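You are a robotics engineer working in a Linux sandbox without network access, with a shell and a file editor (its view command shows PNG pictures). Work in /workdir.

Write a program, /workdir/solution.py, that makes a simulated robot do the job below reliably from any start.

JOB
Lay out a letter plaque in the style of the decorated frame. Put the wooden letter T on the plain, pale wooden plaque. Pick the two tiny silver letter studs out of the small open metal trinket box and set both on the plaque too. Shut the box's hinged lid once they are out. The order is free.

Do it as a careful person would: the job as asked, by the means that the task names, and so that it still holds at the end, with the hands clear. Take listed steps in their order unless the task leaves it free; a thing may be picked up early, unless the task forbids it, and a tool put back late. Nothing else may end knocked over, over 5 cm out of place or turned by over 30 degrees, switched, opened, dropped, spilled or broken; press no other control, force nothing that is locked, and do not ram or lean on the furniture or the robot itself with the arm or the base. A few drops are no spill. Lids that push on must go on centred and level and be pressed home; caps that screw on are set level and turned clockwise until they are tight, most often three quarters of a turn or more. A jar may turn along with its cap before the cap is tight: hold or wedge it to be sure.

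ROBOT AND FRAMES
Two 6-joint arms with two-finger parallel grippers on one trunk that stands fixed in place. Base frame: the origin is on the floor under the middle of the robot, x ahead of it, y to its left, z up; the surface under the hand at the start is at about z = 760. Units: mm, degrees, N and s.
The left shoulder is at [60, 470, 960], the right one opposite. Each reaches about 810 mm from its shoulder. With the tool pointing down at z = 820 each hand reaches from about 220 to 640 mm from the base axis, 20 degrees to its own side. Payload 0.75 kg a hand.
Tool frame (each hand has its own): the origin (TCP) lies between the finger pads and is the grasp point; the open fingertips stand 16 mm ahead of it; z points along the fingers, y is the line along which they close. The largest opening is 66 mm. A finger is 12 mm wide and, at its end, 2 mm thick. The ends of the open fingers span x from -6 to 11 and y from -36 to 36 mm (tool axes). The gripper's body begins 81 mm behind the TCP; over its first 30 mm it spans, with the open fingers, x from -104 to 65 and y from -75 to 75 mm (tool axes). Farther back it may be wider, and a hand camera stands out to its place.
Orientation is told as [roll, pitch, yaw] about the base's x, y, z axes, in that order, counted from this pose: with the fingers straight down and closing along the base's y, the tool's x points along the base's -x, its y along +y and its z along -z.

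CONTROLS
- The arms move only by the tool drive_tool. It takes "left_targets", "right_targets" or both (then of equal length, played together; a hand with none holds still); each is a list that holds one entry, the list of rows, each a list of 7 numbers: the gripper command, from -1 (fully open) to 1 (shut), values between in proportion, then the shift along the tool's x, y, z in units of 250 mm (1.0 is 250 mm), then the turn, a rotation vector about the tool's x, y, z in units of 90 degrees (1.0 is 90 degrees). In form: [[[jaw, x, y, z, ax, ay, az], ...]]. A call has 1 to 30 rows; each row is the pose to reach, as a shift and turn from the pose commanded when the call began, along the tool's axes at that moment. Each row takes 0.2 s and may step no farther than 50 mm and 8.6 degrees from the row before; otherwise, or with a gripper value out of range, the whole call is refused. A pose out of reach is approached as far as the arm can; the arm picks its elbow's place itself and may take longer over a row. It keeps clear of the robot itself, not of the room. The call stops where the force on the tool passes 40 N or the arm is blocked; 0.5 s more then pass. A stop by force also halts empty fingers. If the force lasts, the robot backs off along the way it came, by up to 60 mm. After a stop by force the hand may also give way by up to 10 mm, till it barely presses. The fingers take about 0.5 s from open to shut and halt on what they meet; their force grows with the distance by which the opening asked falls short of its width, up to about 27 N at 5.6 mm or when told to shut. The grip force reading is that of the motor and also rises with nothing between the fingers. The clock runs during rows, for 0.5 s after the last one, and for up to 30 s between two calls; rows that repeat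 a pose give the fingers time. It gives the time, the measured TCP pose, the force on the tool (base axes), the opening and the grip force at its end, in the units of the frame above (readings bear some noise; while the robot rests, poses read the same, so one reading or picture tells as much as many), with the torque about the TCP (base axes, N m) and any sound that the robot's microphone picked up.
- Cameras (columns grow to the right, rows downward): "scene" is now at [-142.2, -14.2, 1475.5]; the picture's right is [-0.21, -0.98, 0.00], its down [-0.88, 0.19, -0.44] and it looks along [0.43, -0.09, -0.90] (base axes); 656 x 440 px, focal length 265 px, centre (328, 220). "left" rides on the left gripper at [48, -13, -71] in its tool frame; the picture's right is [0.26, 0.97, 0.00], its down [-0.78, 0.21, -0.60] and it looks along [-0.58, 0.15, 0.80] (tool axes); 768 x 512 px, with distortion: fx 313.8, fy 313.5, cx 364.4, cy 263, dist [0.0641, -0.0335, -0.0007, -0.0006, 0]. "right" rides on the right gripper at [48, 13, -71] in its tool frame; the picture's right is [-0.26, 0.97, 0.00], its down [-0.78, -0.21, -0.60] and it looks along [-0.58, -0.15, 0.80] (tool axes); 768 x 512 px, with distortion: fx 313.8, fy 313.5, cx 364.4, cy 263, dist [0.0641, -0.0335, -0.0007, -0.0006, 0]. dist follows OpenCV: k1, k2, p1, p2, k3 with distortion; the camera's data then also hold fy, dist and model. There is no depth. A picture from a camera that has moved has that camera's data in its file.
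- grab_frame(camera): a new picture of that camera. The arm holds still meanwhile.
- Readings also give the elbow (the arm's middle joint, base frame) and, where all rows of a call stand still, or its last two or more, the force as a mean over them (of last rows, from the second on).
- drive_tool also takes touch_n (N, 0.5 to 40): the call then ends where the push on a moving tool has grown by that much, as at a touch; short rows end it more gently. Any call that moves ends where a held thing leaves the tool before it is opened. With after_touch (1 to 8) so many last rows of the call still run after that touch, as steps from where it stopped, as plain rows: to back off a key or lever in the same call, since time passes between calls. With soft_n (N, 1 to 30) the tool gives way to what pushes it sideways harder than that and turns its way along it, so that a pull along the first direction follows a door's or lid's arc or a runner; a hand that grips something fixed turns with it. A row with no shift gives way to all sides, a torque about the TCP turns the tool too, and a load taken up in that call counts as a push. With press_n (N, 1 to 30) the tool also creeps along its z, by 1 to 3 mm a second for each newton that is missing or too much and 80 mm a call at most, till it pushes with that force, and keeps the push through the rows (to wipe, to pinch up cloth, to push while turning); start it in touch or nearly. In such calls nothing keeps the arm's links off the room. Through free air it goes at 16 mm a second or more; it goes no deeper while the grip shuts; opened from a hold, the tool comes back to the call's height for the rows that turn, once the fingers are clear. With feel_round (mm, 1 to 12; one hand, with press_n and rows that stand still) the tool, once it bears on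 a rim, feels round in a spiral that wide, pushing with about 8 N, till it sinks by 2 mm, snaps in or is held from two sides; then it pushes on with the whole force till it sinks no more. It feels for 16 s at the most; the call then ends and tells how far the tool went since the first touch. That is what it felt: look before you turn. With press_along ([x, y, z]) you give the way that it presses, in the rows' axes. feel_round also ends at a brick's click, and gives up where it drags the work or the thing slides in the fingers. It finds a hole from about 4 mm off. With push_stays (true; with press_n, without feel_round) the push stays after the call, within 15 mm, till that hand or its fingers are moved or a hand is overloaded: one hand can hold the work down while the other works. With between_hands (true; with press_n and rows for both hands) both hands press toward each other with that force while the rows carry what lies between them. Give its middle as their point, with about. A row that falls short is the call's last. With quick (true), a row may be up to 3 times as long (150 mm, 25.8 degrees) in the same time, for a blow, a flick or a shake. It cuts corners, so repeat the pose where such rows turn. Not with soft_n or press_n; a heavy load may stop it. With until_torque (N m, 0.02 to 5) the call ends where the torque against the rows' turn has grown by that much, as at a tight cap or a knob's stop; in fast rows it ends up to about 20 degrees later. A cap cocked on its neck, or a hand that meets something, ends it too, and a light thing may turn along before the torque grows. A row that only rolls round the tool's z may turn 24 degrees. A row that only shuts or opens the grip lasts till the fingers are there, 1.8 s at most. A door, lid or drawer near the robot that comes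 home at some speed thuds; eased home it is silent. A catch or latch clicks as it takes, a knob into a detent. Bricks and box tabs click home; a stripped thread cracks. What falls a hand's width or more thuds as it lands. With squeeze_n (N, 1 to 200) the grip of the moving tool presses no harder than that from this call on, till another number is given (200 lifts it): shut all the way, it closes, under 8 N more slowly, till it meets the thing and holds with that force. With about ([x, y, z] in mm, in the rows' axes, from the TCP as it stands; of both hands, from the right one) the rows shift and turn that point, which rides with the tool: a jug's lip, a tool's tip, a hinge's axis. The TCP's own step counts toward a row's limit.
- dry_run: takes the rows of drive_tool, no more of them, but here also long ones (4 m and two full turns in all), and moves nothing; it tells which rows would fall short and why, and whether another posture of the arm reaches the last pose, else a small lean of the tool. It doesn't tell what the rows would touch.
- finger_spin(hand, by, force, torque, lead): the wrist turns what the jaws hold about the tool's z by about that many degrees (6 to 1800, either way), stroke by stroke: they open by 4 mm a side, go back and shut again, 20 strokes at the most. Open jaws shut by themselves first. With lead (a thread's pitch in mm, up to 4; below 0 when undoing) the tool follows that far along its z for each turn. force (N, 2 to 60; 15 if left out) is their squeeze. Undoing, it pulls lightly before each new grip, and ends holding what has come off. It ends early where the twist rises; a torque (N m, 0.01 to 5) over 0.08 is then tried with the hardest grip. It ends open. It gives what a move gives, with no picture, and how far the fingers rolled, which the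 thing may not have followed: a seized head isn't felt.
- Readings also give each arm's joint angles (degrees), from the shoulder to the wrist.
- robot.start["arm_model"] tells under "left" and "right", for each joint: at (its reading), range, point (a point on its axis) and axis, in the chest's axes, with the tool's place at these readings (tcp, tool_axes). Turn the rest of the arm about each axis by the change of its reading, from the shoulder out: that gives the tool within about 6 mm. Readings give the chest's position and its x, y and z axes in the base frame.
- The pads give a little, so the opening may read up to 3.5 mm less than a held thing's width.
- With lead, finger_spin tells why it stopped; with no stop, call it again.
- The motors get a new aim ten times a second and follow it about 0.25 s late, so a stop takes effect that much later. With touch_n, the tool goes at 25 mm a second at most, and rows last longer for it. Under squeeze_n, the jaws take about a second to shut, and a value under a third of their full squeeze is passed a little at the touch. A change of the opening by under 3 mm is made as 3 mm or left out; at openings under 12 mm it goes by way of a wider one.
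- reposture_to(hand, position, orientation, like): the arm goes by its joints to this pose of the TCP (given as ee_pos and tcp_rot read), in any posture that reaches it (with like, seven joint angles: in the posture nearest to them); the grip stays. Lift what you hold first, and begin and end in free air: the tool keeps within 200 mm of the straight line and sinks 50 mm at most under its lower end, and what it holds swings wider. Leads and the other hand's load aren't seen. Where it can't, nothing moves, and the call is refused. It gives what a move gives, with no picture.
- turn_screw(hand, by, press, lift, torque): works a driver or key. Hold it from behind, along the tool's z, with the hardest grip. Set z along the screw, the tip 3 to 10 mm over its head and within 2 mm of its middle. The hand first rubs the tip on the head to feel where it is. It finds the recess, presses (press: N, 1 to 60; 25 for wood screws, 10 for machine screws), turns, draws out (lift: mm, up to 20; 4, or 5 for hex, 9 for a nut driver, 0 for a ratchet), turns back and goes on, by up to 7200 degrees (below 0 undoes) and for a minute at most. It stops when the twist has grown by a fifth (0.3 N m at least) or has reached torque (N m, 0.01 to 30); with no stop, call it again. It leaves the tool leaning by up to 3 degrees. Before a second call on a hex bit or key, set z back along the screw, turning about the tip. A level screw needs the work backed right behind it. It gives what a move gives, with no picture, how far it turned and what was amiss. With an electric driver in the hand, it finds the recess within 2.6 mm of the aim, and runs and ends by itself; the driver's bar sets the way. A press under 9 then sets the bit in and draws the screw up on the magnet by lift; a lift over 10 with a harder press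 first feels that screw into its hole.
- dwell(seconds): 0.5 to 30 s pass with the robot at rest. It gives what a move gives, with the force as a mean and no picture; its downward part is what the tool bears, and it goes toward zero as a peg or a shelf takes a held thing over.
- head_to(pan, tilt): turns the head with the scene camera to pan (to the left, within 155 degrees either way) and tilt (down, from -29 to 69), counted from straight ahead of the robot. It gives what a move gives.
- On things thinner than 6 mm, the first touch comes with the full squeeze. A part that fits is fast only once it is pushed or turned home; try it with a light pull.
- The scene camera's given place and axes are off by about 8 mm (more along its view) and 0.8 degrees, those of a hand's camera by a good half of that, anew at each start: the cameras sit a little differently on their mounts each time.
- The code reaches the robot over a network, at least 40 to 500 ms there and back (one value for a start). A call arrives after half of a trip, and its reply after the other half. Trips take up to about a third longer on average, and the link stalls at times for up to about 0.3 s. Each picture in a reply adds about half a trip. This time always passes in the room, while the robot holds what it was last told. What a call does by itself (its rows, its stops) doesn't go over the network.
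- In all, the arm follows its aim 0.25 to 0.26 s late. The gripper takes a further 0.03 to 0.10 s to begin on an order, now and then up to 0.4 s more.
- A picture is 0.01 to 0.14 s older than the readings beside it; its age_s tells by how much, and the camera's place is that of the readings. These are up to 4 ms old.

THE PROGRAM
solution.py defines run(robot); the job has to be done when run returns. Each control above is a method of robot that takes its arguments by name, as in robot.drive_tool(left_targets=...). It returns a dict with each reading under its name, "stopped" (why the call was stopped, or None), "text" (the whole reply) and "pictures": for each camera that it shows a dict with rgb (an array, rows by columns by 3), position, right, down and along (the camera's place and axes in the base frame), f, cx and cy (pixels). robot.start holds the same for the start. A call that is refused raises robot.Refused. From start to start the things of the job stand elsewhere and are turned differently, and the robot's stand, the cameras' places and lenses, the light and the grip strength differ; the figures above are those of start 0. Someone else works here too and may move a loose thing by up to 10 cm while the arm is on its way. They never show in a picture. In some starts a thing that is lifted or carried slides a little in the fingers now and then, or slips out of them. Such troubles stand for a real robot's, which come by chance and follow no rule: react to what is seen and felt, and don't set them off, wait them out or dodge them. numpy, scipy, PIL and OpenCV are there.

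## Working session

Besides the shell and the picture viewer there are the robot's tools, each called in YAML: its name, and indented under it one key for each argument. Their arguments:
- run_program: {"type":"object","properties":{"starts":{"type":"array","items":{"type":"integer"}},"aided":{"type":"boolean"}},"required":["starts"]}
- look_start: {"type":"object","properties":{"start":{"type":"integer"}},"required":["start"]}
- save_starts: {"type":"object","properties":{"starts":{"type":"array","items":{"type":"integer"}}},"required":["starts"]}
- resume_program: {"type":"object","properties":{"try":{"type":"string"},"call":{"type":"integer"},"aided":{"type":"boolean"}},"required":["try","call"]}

Start 0 reads:
clock: 0.0
left_ee_pos: [343.8, 83.7, 981.2]
left_tcp_rot: [0.6, 0.5, -0.1]
left_wrist_force: [-0.2, 1.2, 0.4]
left_torque: [0.01, -0.02, 0.03]
left_grip_width: 65.9
left_gripper_force: 0.0
left_joint angles: [53.7, 25.5, 0.0, 69.2, 0.1, 86.1, 53.5]
left_elbow: [168.0, 323.0, 1205.1]
right_ee_pos: [455.6, -301.4, 955.2]
right_tcp_rot: [0.0, 0.7, 0.1]
right_wrist_force: [0.7, 0.3, -0.2]
right_torque: [-0.02, 0.06, -0.01]
right_grip_width: 65.9
right_gripper_force: 0.1
right_joint angles: [22.9, 16.5, 0.0, 88.2, 0.3, 76.0, 22.7]
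right_elbow: [190.9, -414.8, 1231.2]
chest position: [0.2, -0.0, 960.0]
chest axes: [[1.0, 0.0, 0.0], [0.0, 1.0, 0.0], [0.0, 0.0, 1.0]]
head pan, tilt: [-12.4, 64.1]
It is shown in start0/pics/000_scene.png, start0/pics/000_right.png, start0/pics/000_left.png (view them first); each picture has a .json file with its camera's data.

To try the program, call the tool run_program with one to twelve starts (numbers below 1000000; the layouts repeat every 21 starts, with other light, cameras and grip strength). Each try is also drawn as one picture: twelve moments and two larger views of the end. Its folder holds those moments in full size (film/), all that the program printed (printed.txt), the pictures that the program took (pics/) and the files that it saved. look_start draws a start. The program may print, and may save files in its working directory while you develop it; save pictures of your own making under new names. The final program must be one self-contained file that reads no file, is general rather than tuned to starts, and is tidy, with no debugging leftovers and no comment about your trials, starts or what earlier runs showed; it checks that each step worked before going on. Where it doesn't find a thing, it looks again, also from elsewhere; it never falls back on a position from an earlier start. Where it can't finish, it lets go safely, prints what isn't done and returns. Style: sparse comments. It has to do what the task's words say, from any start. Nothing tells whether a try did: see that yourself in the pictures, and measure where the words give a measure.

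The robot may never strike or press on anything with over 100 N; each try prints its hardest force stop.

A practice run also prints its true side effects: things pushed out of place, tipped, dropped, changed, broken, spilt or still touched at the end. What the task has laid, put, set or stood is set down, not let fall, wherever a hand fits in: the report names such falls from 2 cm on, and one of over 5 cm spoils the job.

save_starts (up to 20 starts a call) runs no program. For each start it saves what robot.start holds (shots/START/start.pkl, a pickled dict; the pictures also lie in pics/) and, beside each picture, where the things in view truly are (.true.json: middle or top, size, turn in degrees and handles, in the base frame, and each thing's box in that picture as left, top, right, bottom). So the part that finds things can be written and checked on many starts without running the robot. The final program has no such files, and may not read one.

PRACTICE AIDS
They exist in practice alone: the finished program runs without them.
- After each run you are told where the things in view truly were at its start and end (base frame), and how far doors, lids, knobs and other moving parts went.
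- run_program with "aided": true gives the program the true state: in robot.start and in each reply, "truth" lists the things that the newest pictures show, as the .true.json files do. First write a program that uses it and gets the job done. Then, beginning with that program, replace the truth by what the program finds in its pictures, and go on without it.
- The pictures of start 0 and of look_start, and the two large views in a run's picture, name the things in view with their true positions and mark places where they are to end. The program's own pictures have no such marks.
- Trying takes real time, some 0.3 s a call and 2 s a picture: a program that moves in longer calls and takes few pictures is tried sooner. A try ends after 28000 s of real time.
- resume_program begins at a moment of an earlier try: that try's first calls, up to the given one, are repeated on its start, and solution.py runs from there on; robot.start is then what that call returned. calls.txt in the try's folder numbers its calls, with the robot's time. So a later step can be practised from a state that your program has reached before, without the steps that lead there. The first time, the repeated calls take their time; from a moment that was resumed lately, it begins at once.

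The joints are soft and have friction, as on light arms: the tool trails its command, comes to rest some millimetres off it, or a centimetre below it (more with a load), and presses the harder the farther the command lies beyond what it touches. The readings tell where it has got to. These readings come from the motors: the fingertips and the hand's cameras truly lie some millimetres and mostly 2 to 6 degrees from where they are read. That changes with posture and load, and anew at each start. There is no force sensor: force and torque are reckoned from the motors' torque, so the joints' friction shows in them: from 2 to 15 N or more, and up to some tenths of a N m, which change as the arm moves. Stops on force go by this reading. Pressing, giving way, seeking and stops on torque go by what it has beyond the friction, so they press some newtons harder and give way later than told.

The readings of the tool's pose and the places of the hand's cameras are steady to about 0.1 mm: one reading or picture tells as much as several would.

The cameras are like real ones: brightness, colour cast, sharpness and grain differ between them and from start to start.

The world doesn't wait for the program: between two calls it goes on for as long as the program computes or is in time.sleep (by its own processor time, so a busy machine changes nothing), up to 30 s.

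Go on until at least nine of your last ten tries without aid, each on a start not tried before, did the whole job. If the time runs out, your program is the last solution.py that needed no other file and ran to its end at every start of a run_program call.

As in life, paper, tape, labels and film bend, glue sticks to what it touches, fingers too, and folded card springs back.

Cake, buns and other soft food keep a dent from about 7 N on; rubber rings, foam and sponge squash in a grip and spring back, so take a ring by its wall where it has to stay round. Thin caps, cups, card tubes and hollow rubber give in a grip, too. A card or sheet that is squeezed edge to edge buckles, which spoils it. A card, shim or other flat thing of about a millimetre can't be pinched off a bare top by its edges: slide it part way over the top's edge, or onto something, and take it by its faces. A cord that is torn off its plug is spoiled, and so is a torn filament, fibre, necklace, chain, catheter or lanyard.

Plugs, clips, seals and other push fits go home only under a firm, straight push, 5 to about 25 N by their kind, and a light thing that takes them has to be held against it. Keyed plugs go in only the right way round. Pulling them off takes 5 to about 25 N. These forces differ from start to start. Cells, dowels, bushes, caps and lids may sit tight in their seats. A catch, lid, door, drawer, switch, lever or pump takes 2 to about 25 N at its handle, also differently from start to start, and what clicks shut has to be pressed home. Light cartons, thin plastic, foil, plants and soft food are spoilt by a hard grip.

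```bash
cd /workdir; ls -laR . | head -50; for f in start0/pics/*.json; do echo $f; cat $f; echo; done; nproc; free -g; python3 -c "import cv2, numpy, scipy; print(cv2.__version__, numpy.__version__, scipy.__version__)"
```

```text
.:
total 16
drwxr-xr-x  4 agent agent 4096 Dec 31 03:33 .
drwxr-xr-x 22 root  root  4096 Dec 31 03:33 ..
drwxr-xr-x  2 agent agent 4096 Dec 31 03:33 pics
drwxr-xr-x  3 agent agent 4096 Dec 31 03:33 start0

./pics:
total 8
drwxr-xr-x 2 agent agent 4096 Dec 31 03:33 .
drwxr-xr-x 4 agent agent 4096 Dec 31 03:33 ..

./start0:
total 12
drwxr-xr-x 3 agent agent 4096 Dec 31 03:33 .
drwxr-xr-x 4 agent agent 4096 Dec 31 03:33 ..
drwxr-xr-x 2 agent agent 4096 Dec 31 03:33 pics

./start0/pics:
total 1464
drwxr-xr-x 2 agent agent   4096 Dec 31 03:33 .
drwxr-xr-x 3 agent agent   4096 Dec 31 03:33 ..
-rw-r--r-- 1 agent agent    274 Jan  1  1970 000_left.json
-rw-r--r-- 1 agent agent 597186 Jan  1  1970 000_left.png
-rw-r--r-- 1 agent agent    278 Jan  1  1970 000_right.json
-rw-r--r-- 1 agent agent 479724 Jan  1  1970 000_right.png
-rw-r--r-- 1 agent agent    196 Jan  1  1970 000_scene.json
-rw-r--r-- 1 agent agent 393507 Jan  1  1970 000_scene.png
start0/pics/000_left.json
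{"position": [295.1, 69.8, 1051.6], "right": [-0.2527, 0.9675, 0.011], "down": [0.7809, 0.1972, 0.5927], "along": [0.5713, 0.1584, -0.8053], "f": 313.8, "cx": 364.4, "cy": 263.0, "fy": 313.5, "dist": [0.0641, -0.0335, -0.0007, -0.0006, 0], "model": "radial", "age_s": 0.097}
start0/pics/000_right.json
{"position": [408.7, -288.6, 1026.5], "right": [0.2562, 0.9666, -0.0036], "down": [0.783, -0.2053, 0.5872], "along": [0.5668, -0.1533, -0.8095], "f": 313.8, "cx": 364.4, "cy": 263.0, "fy": 313.5, "dist": [0.0641, -0.0335, -0.0007, -0.0006, 0], "model": "radial", "age_s": 0.113}
start0/pics/000_scene.json
{"position": [-142.2, -14.2, 1475.5], "right": [-0.215, -0.9766, 0.0], "down": [-0.8788, 0.1935, -0.4363], "along": [0.4261, -0.0938, -0.8998], "f": 265.2, "cx": 328.0, "cy": 220.0, "age_s": 0.11}
2
               total        used        free      shared  buff/cache   available
Mem:               3           0           3           0           0           3
Swap:              0           0           0
4.12.0 2.3.5 1.16.1
```

View /workdir/start0/pics/000_scene.png

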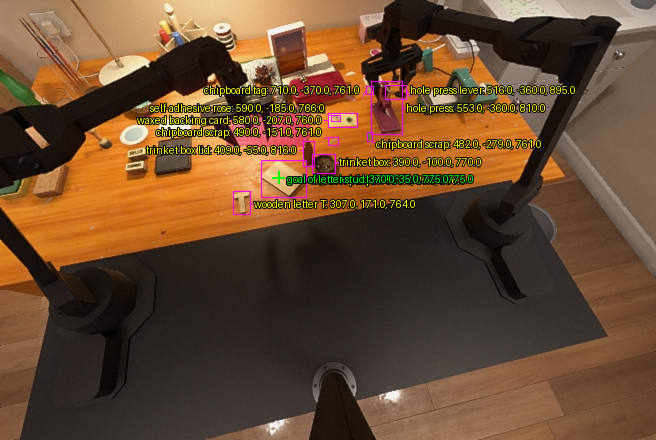

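View /workdir/start0/pics/000_right.png

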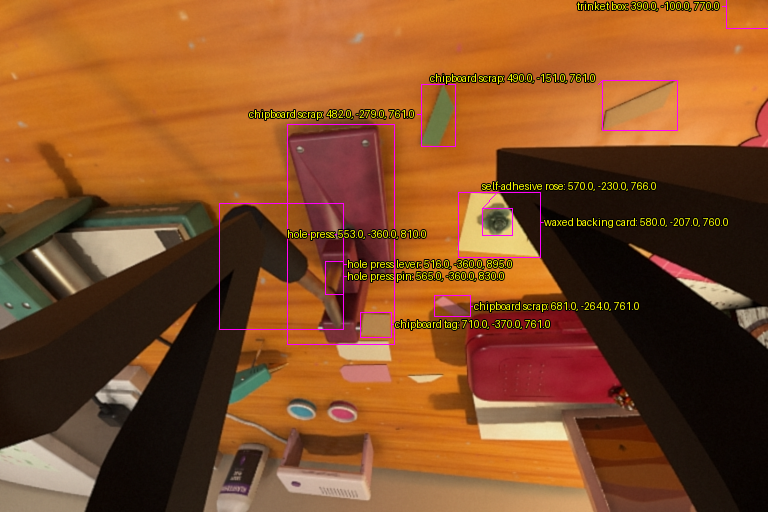

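View /workdir/start0/pics/000_left.png

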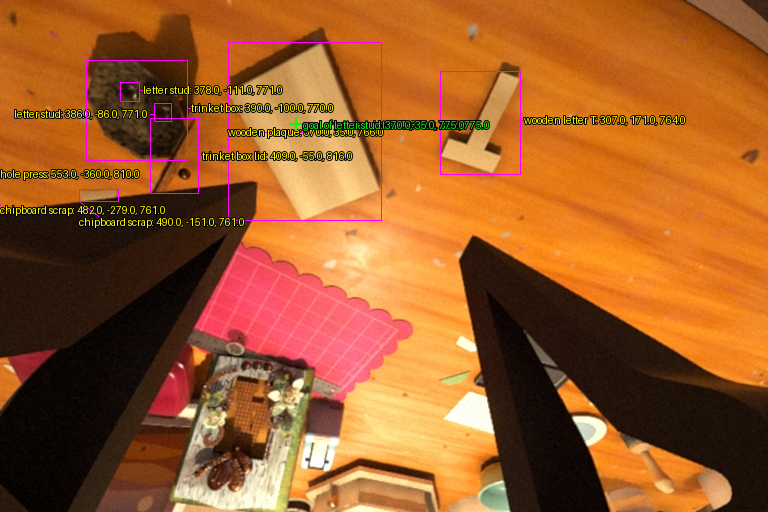

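save_starts:
  starts: [0,1,2,3,4,5,6,7,8,9,10,11,12,13,14,15,16,17,18,19]

```text
shots/0: start.pkl, pics/000_scene.true.json, pics/000_right.true.json, pics/000_left.true.json
shots/1: start.pkl, pics/000_scene.true.json, pics/000_right.true.json, pics/000_left.true.json
shots/2: start.pkl, pics/000_scene.true.json, pics/000_right.true.json, pics/000_left.true.json
shots/3: start.pkl, pics/000_scene.true.json, pics/000_right.true.json, pics/000_left.true.json
shots/4: start.pkl, pics/000_scene.true.json, pics/000_right.true.json, pics/000_left.true.json
shots/5: start.pkl, pics/000_scene.true.json, pics/000_right.true.json, pics/000_left.true.json
shots/6: start.pkl, pics/000_scene.true.json, pics/000_right.true.json, pics/000_left.true.json
shots/7: start.pkl, pics/000_scene.true.json, pics/000_right.true.json, pics/000_left.true.json
shots/8: start.pkl, pics/000_scene.true.json, pics/000_right.true.json, pics/000_left.true.json
shots/9: start.pkl, pics/000_scene.true.json, pics/000_right.true.json, pics/000_left.true.json
shots/10: start.pkl, pics/000_scene.true.json, pics/000_right.true.json, pics/000_left.true.json
shots/11: start.pkl, pics/000_scene.true.json, pics/000_right.true.json, pics/000_left.true.json
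shots/12: start.pkl, pics/000_scene.true.json, pics/000_right.true.json, pics/000_left.true.json
shots/13: start.pkl, pics/000_scene.true.json, pics/000_right.true.json, pics/000_left.true.json
shots/14: start.pkl, pics/000_scene.true.json, pics/000_right.true.json, pics/000_left.true.json
shots/15: start.pkl, pics/000_scene.true.json, pics/000_right.true.json, pics/000_left.true.json
shots/16: start.pkl, pics/000_scene.true.json, pics/000_right.true.json, pics/000_left.true.json
shots/17: start.pkl, pics/000_scene.true.json, pics/000_right.true.json, pics/000_left.true.json
shots/18: start.pkl, pics/000_scene.true.json, pics/000_right.true.json, pics/000_left.true.json
shots/19: start.pkl, pics/000_scene.true.json, pics/000_right.true.json, pics/000_left.true.json
```

look_start:
  start: 1

```text
clock: 0.0
left_ee_pos: [352.5, 34.4, 993.8]
left_tcp_rot: [0.7, 0.4, -0.1]
left_wrist_force: [0.4, 1.0, 0.0]
left_torque: [0.01, 0.06, 0.01]
left_grip_width: 66.1
left_gripper_force: 0.0
left_joint angles: [56.1, 37.3, 0.0, 46.8, 0.0, 96.8, 56.0]
left_elbow: [187.9, 279.9, 1163.0]
right_ee_pos: [399.7, -277.6, 1022.9]
right_tcp_rot: [-0.2, 0.6, 0.0]
right_wrist_force: [0.6, -0.6, 0.1]
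right_torque: [-0.03, 0.05, 0.01]
right_grip_width: 66.1
right_gripper_force: 0.1
right_joint angles: [29.5, 6.6, 0.0, 88.8, 0.1, 85.2, 29.4]
right_elbow: [142.0, -424.1, 1251.0]
chest position: [0.1, -0.1, 960.0]
chest axes: [[1.0, -0.0002, 0.0], [0.0002, 1.0, 0.0], [0.0, 0.0, 1.0]]
head pan, tilt: [-4.0, 41.2]
pictures: runs/002_start1/pics/000_scene.png, runs/002_start1/pics/000_right.png, runs/002_start1/pics/000_left.png
```

save_starts:
  starts: [20,21,22,23,24,25,26,27,28,29,30,31,32,33,34,35,36,37,38,39]

```text
shots/20: start.pkl, pics/000_scene.true.json, pics/000_right.true.json, pics/000_left.true.json
shots/21: start.pkl, pics/000_scene.true.json, pics/000_right.true.json, pics/000_left.true.json
shots/22: start.pkl, pics/000_scene.true.json, pics/000_right.true.json, pics/000_left.true.json
shots/23: start.pkl, pics/000_scene.true.json, pics/000_right.true.json, pics/000_left.true.json
shots/24: start.pkl, pics/000_scene.true.json, pics/000_right.true.json, pics/000_left.true.json
shots/25: start.pkl, pics/000_scene.true.json, pics/000_right.true.json, pics/000_left.true.json
shots/26: start.pkl, pics/000_scene.true.json, pics/000_right.true.json, pics/000_left.true.json
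shots/27: start.pkl, pics/000_scene.true.json, pics/000_right.true.json, pics/000_left.true.json
shots/28: start.pkl, pics/000_scene.true.json, pics/000_right.true.json, pics/000_left.true.json
shots/29: start.pkl, pics/000_scene.true.json, pics/000_right.true.json, pics/000_left.true.json
shots/30: start.pkl, pics/000_scene.true.json, pics/000_right.true.json, pics/000_left.true.json
shots/31: start.pkl, pics/000_scene.true.json, pics/000_right.true.json, pics/000_left.true.json
shots/32: start.pkl, pics/000_scene.true.json, pics/000_right.true.json, pics/000_left.true.json
shots/33: start.pkl, pics/000_scene.true.json, pics/000_right.true.json, pics/000_left.true.json
shots/34: start.pkl, pics/000_scene.true.json, pics/000_right.true.json, pics/000_left.true.json
shots/35: start.pkl, pics/000_scene.true.json, pics/000_right.true.json, pics/000_left.true.json
shots/36: start.pkl, pics/000_scene.true.json, pics/000_right.true.json, pics/000_left.true.json
shots/37: start.pkl, pics/000_scene.true.json, pics/000_right.true.json, pics/000_left.true.json
shots/38: start.pkl, pics/000_scene.true.json, pics/000_right.true.json, pics/000_left.true.json
shots/39: start.pkl, pics/000_scene.true.json, pics/000_right.true.json, pics/000_left.true.json
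```

```bash
cd /workdir; cat shots/0/pics/000_scene.true.json; echo; cat shots/0/pics/000_left.true.json; echo; python3 -c "
import pickle
d=pickle.load(open('shots/0/start.pkl','rb'))
for k,v in d.items():
    if k=='pictures':
        for c,p in v.items(): print(c,{a:(b if a!='rgb' else b.shape) for a,b in p.items()})
    else: print(k,repr(v))
"
```

```text
{"time_s": 0.0, "things": [{"name": "wooden letter T", "centre": [307.0, 171.0, 764.0], "size": [50.0, 70.0, 8.0], "yaw": -89.0, "tilt": 0, "foot_top_z": [760.0, 768.0], "box": [233, 191, 250, 214]}, {"name": "wooden plaque", "centre": [370.0, 35.0, 766.0], "size": [120.0, 85.0, 12.0], "yaw": 41.0, "tilt": 0, "foot_top_z": [760.0, 772.0], "box": [261, 160, 306, 197]}, {"name": "letter stud", "centre": [386.0, -86.0, 771.0], "size": [13.0, 13.0, 4.0], "yaw": -90.0, "tilt": 0, "foot_top_z": [769.0, 772.0]}, {"name": "letter stud", "centre": [378.0, -111.0, 771.0], "size": [13.0, 13.0, 4.0], "yaw": -90.0, "tilt": 0, "foot_top_z": [769.0, 772.0]}, {"name": "trinket box lid", "centre": [409.0, -55.0, 816.0], "handles": [[412.0, -47.0, 814.0]], "moves": "turns", "axis": [-0.92, 0.38, 0.0], "pivot": [404.0, -66.0, 781.0], "now": 105.0, "shut_open": [0.0, 105.0], "box": [303, 141, 314, 166]}, {"name": "hole press lever", "centre": [516.0, -360.0, 895.0], "handles": [[489.0, -360.0, 918.0]], "moves": "turns", "axis": [0.0, -1.0, 0.0], "pivot": [607.0, -360.0, 854.0], "now": -0.0, "shut_open": [0.0, 30.0], "box": [385, 85, 406, 99]}, {"name": "hole press pin", "centre": [565.0, -360.0, 830.0], "moves": "slides", "axis": [0.0, 0.0, -1.0], "now": -0.0, "shut_open": [0.0, 22.0]}, {"name": "chipboard scrap", "centre": [482.0, -279.0, 761.0], "size": [42.0, 15.0, 2.0], "yaw": -20.0, "tilt": 0, "foot_top_z": [760.0, 762.0], "box":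 [367, 132, 372, 141]}, {"name": "hole press", "centre": [553.0, -360.0, 810.0], "size": [72.0, 145.0, 100.0], "yaw": -90.0, "tilt": 0, "foot_top_z": [760.0, 860.0], "box": [371, 81, 402, 134]}, {"name": "self-adhesive rose", "centre": [570.0, -230.0, 766.0], "size": [23.0, 23.0, 11.0], "yaw": -16.0, "tilt": 0, "foot_top_z": [761.0, 771.0]}, {"name": "waxed backing card", "centre": [580.0, -207.0, 760.0], "size": [100.0, 60.0, 1.0], "yaw": -98.0, "tilt": 0, "foot_top_z": [760.0, 761.0], "box": [328, 113, 357, 127]}, {"name": "chipboard scrap", "centre": [490.0, -151.0, 761.0], "size": [42.0, 15.0, 2.0], "yaw": -65.0, "tilt": 0, "foot_top_z": [760.0, 762.0], "box": [328, 137, 338, 145]}, {"name": "self-adhesive rose", "centre": [590.0, -185.0, 766.0], "size": [27.0, 27.0, 10.0], "yaw": -53.0, "tilt": 0, "foot_top_z": [761.0, 771.0], "box": [331, 115, 340, 121]}, {"name": "trinket box", "centre": [390.0, -100.0, 770.0], "size": [76.0, 76.0, 20.0], "yaw": -90.0, "tilt": 0, "foot_top_z": [760.0, 780.0], "box": [312, 154, 335, 173]}, {"name": "chipboard scrap", "centre": [681.0, -264.0, 761.0], "size": [41.0, 15.0, 2.0], "yaw": -130.0, "tilt": 0, "foot_top_z": [760.0, 762.0]}, {"name": "chipboard tag", "centre": [710.0, -370.0, 761.0], "size": [70.0, 40.0, 2.0], "yaw": -93.0, "tilt": 0, "foot_top_z": [760.0, 762.0], "box": [366, 86, 373, 94]}]}
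{"time_s": 0.0, "things": [{"name": "wooden letter T", "centre": [307.0, 171.0, 764.0], "size": [50.0, 70.0, 8.0], "yaw": -89.0, "tilt": 0, "foot_top_z": [760.0, 768.0], "box": [440, 71, 520, 174]}, {"name": "wooden plaque", "centre": [370.0, 35.0, 766.0], "size": [120.0, 85.0, 12.0], "yaw": 41.0, "tilt": 0, "foot_top_z": [760.0, 772.0], "box": [228, 42, 381, 220]}, {"name": "letter stud", "centre": [386.0, -86.0, 771.0], "size": [13.0, 13.0, 4.0], "yaw": -90.0, "tilt": 0, "foot_top_z": [769.0, 772.0], "box": [154, 103, 171, 121]}, {"name": "letter stud", "centre": [378.0, -111.0, 771.0], "size": [13.0, 13.0, 4.0], "yaw": -90.0, "tilt": 0, "foot_top_z": [769.0, 772.0], "box": [120, 82, 139, 101]}, {"name": "trinket box lid", "centre": [409.0, -55.0, 816.0], "handles": [[412.0, -47.0, 814.0]], "moves": "turns", "axis": [-0.92, 0.38, 0.0], "pivot": [404.0, -66.0, 781.0], "now": 105.0, "shut_open": [0.0, 105.0], "box": [150, 118, 198, 193]}, {"name": "hole press lever", "centre": [516.0, -360.0, 895.0], "handles": [[489.0, -360.0, 918.0]], "moves": "turns", "axis": [0.0, -1.0, 0.0], "pivot": [607.0, -360.0, 854.0], "now": -0.0, "shut_open": [0.0, 30.0]}, {"name": "hole press pin", "centre": [565.0, -360.0, 830.0], "moves": "slides", "axis": [0.0, 0.0, -1.0], "now": -0.0, "shut_open": [0.0, 22.0]}, {"name": "chipboard scrap", "centre": [482.0, -279.0, 761.0], "size": [42.0, 15.0, 2.0], "yaw": -20.0, "tilt": 0, "foot_top_z": [760.0, 762.0], "box": [-52, 125, -31, 169]}, {"name": "hole press", "centre": [553.0, -360.0, 810.0], "size": [72.0, 145.0, 100.0], "yaw": -90.0, "tilt": 0, "foot_top_z": [760.0, 860.0], "box": [-114, 117, -54, 226]}, {"name": "self-adhesive rose", "centre": [570.0, -230.0, 766.0], "size": [23.0, 23.0, 11.0], "yaw": -16.0, "tilt": 0, "foot_top_z": [761.0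, 771.0]}, {"name": "waxed backing card", "centre": [580.0, -207.0, 760.0], "size": [100.0, 60.0, 1.0], "yaw": -98.0, "tilt": 0, "foot_top_z": [760.0, 761.0]}, {"name": "chipboard scrap", "centre": [490.0, -151.0, 761.0], "size": [42.0, 15.0, 2.0], "yaw": -65.0, "tilt": 0, "foot_top_z": [760.0, 762.0], "box": [79, 189, 118, 201]}, {"name": "self-adhesive rose", "centre": [590.0, -185.0, 766.0], "size": [27.0, 27.0, 10.0], "yaw": -53.0, "tilt": 0, "foot_top_z": [761.0, 771.0]}, {"name": "trinket box", "centre": [390.0, -100.0, 770.0], "size": [76.0, 76.0, 20.0], "yaw": -90.0, "tilt": 0, "foot_top_z": [760.0, 780.0], "box": [86, 60, 187, 160]}, {"name": "chipboard scrap", "centre": [681.0, -264.0, 761.0], "size": [41.0, 15.0, 2.0], "yaw": -130.0, "tilt": 0, "foot_top_z": [760.0, 762.0]}, {"name": "chipboard tag", "centre": [710.0, -370.0, 761.0], "size": [70.0, 40.0, 2.0], "yaw": -93.0, "tilt": 0, "foot_top_z": [760.0, 762.0]}]}
stopped None
text 'clock: 0.0\nleft_ee_pos: [343.8, 83.7, 981.2]\nleft_tcp_rot: [0.6, 0.5, -0.1]\nleft_wrist_force: [-0.2, 1.2, 0.4]\nleft_torque: [0.01, -0.02, 0.03]\nleft_grip_width: 65.9\nleft_gripper_force: 0.0\nleft_joint angles: [53.7, 25.5, 0.0, 69.2, 0.1, 86.1, 53.5]\nleft_elbow: [168.0, 323.0, 1205.1]\nright_ee_pos: [455.6, -301.4, 955.2]\nright_tcp_rot: [0.0, 0.7, 0.1]\nright_wrist_force: [0.7, 0.3, -0.2]\nright_torque: [-0.02, 0.06, -0.01]\nright_grip_width: 65.9\nright_gripper_force: 0.1\nright_joint angles: [22.9, 16.5, 0.0, 88.2, 0.3, 76.0, 22.7]\nright_elbow: [190.9, -414.8, 1231.2]\nchest position: [0.2, -0.0, 960.0]\nchest axes: [[1.0, 0.0, 0.0], [0.0, 1.0, 0.0], [0.0, 0.0, 1.0]]\nhead pan, tilt: [-12.4, 64.1]'
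clock 0.0
left_ee_pos [343.8, 83.7, 981.2]
left_tcp_rot [0.6, 0.5, -0.1]
left_wrist_force [-0.2, 1.2, 0.4]
left_torque [0.01, -0.02, 0.03]
left_grip_width 65.9
left_gripper_force 0.0
left_joint angles [53.7, 25.5, 0.0, 69.2, 0.1, 86.1, 53.5]
left_elbow [168.0, 323.0, 1205.1]
right_ee_pos [455.6, -301.4, 955.2]
right_tcp_rot [0.0, 0.7, 0.1]
right_wrist_force [0.7, 0.3, -0.2]
right_torque [-0.02, 0.06, -0.01]
right_grip_width 65.9
right_gripper_force 0.1
right_joint angles [22.9, 16.5, 0.0, 88.2, 0.3, 76.0, 22.7]
right_elbow [190.9, -414.8, 1231.2]
chest position [0.2, -0.0, 960.0]
chest axes [[1.0, 0.0, 0.0], [0.0, 1.0, 0.0], [0.0, 0.0, 1.0]]
head pan, tilt [-12.4, 64.1]
scene {'position': array([-142.2,  -14.2, 1475.5]), 'right': array([-0.215 , -0.9766,  0.    ]), 'down': array([-0.8788,  0.1935, -0.4363]), 'along': array([ 0.4261, -0.0938, -0.8998]), 'f': 265.2, 'cx': 328.0, 'cy': 220.0, 'age_s': 0.11, 'rgb': (440, 656, 3)}
right {'position': array([ 408.7, -288.6, 1026.5]), 'right': array([ 0.2562,  0.9666, -0.0036]), 'down': array([ 0.783 , -0.2053,  0.5872]), 'along': array([ 0.5668, -0.1533, -0.8095]), 'f': 313.8, 'cx': 364.4, 'cy': 263.0, 'fy': 313.5, 'dist': array([ 0.0641, -0.0335, -0.0007, -0.0006,  0.    ]), 'model': 'radial', 'age_s': 0.113, 'rgb': (512, 768, 3)}
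left {'position': array([ 295.1,   69.8, 1051.6]), 'right': array([-0.2527,  0.9675,  0.011 ]), 'down': array([0.7809, 0.1972, 0.5927]), 'along': array([ 0.5713,  0.1584, -0.8053]), 'f': 313.8, 'cx': 364.4, 'cy': 263.0, 'fy': 313.5, 'dist': array([ 0.0641, -0.0335, -0.0007, -0.0006,  0.    ]), 'model': 'radial', 'age_s': 0.097, 'rgb': (512, 768, 3)}
arm_model {'left': {'at': [53.67, 25.48, 0.0, 69.17, 0.07, 86.1, 53.52], 'range': [[-175.0, 175.0], [-104.0, 70.0], [0.0, 0.0], [2.0, 178.0], [-175.0, 175.0], [-105.0, 126.0], [-175.0, 175.0]], 'point': [[60.0, 470.0, -48.1], [60.0, 470.0, 0.0], [60.0, 470.0, 0.0], [168.3, 322.7, 245.2], [286.4, 162.1, 229.0], [345.5, 81.8, 220.9], [344.6, 82.9, 116.2]], 'axis': [[0.0, 0.0, -1.0], [0.8056, 0.5925, 0.0], [0.0, 0.0, 0.0], [0.8056, 0.5925, 0.0], [-0.5905, 0.8029, 0.081], [0.8055, 0.5926, -0.0013], [0.0088, -0.0097, 0.9999]], 'slides': [False, False, False, False, False, False, False], 'tcp': [343.8, 83.8, 21.2], 'tool_axes': [[-1.0, 0.0017, 0.008], [0.0018, 1.0, 0.0097], [-0.008, 0.0097, -0.9999]]}, 'right': {'at': [22.93, 16.47, 0.0, 88.21, 0.28, 76.01, 22.71], 'range': [[-175.0, 175.0], [-104.0, 70.0], [0.0, 0.0], [2.0, 178.0], [-175.0, 175.0], [-105.0, 126.0], [-175.0, 175.0]], 'point': [[60.0, -470.0, -48.0], [60.0, -470.0, 0.0], [60.0, -470.0, 0.0], [190.9, -414.6, 270.8], [369.1, -339.2, 220.1], [458.2, -301.6, 194.8], [456.9, -301.6, 90.1]], 'axis': [[0.0, 0.0, 1.0], [-0.3896, 0.921, 0.0], [0.0, 0.0, 0.0], [-0.3896, 0.921, 0.0], [0.8909, 0.3769, -0.2534], [-0.3884, 0.9215, 0.0048], [-0.0129, -0.0003, -0.9999]], 'slides': [False, False, False, False, False, False, False], 'tcp': [455.7, -301.6, -4.9], 'tool_axes': [[-0.9999, -0.0018, 0.0121], [-0.0018, 1.0, -0.0002], [-0.0121, -0.0003, -0.9999]]}}
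```

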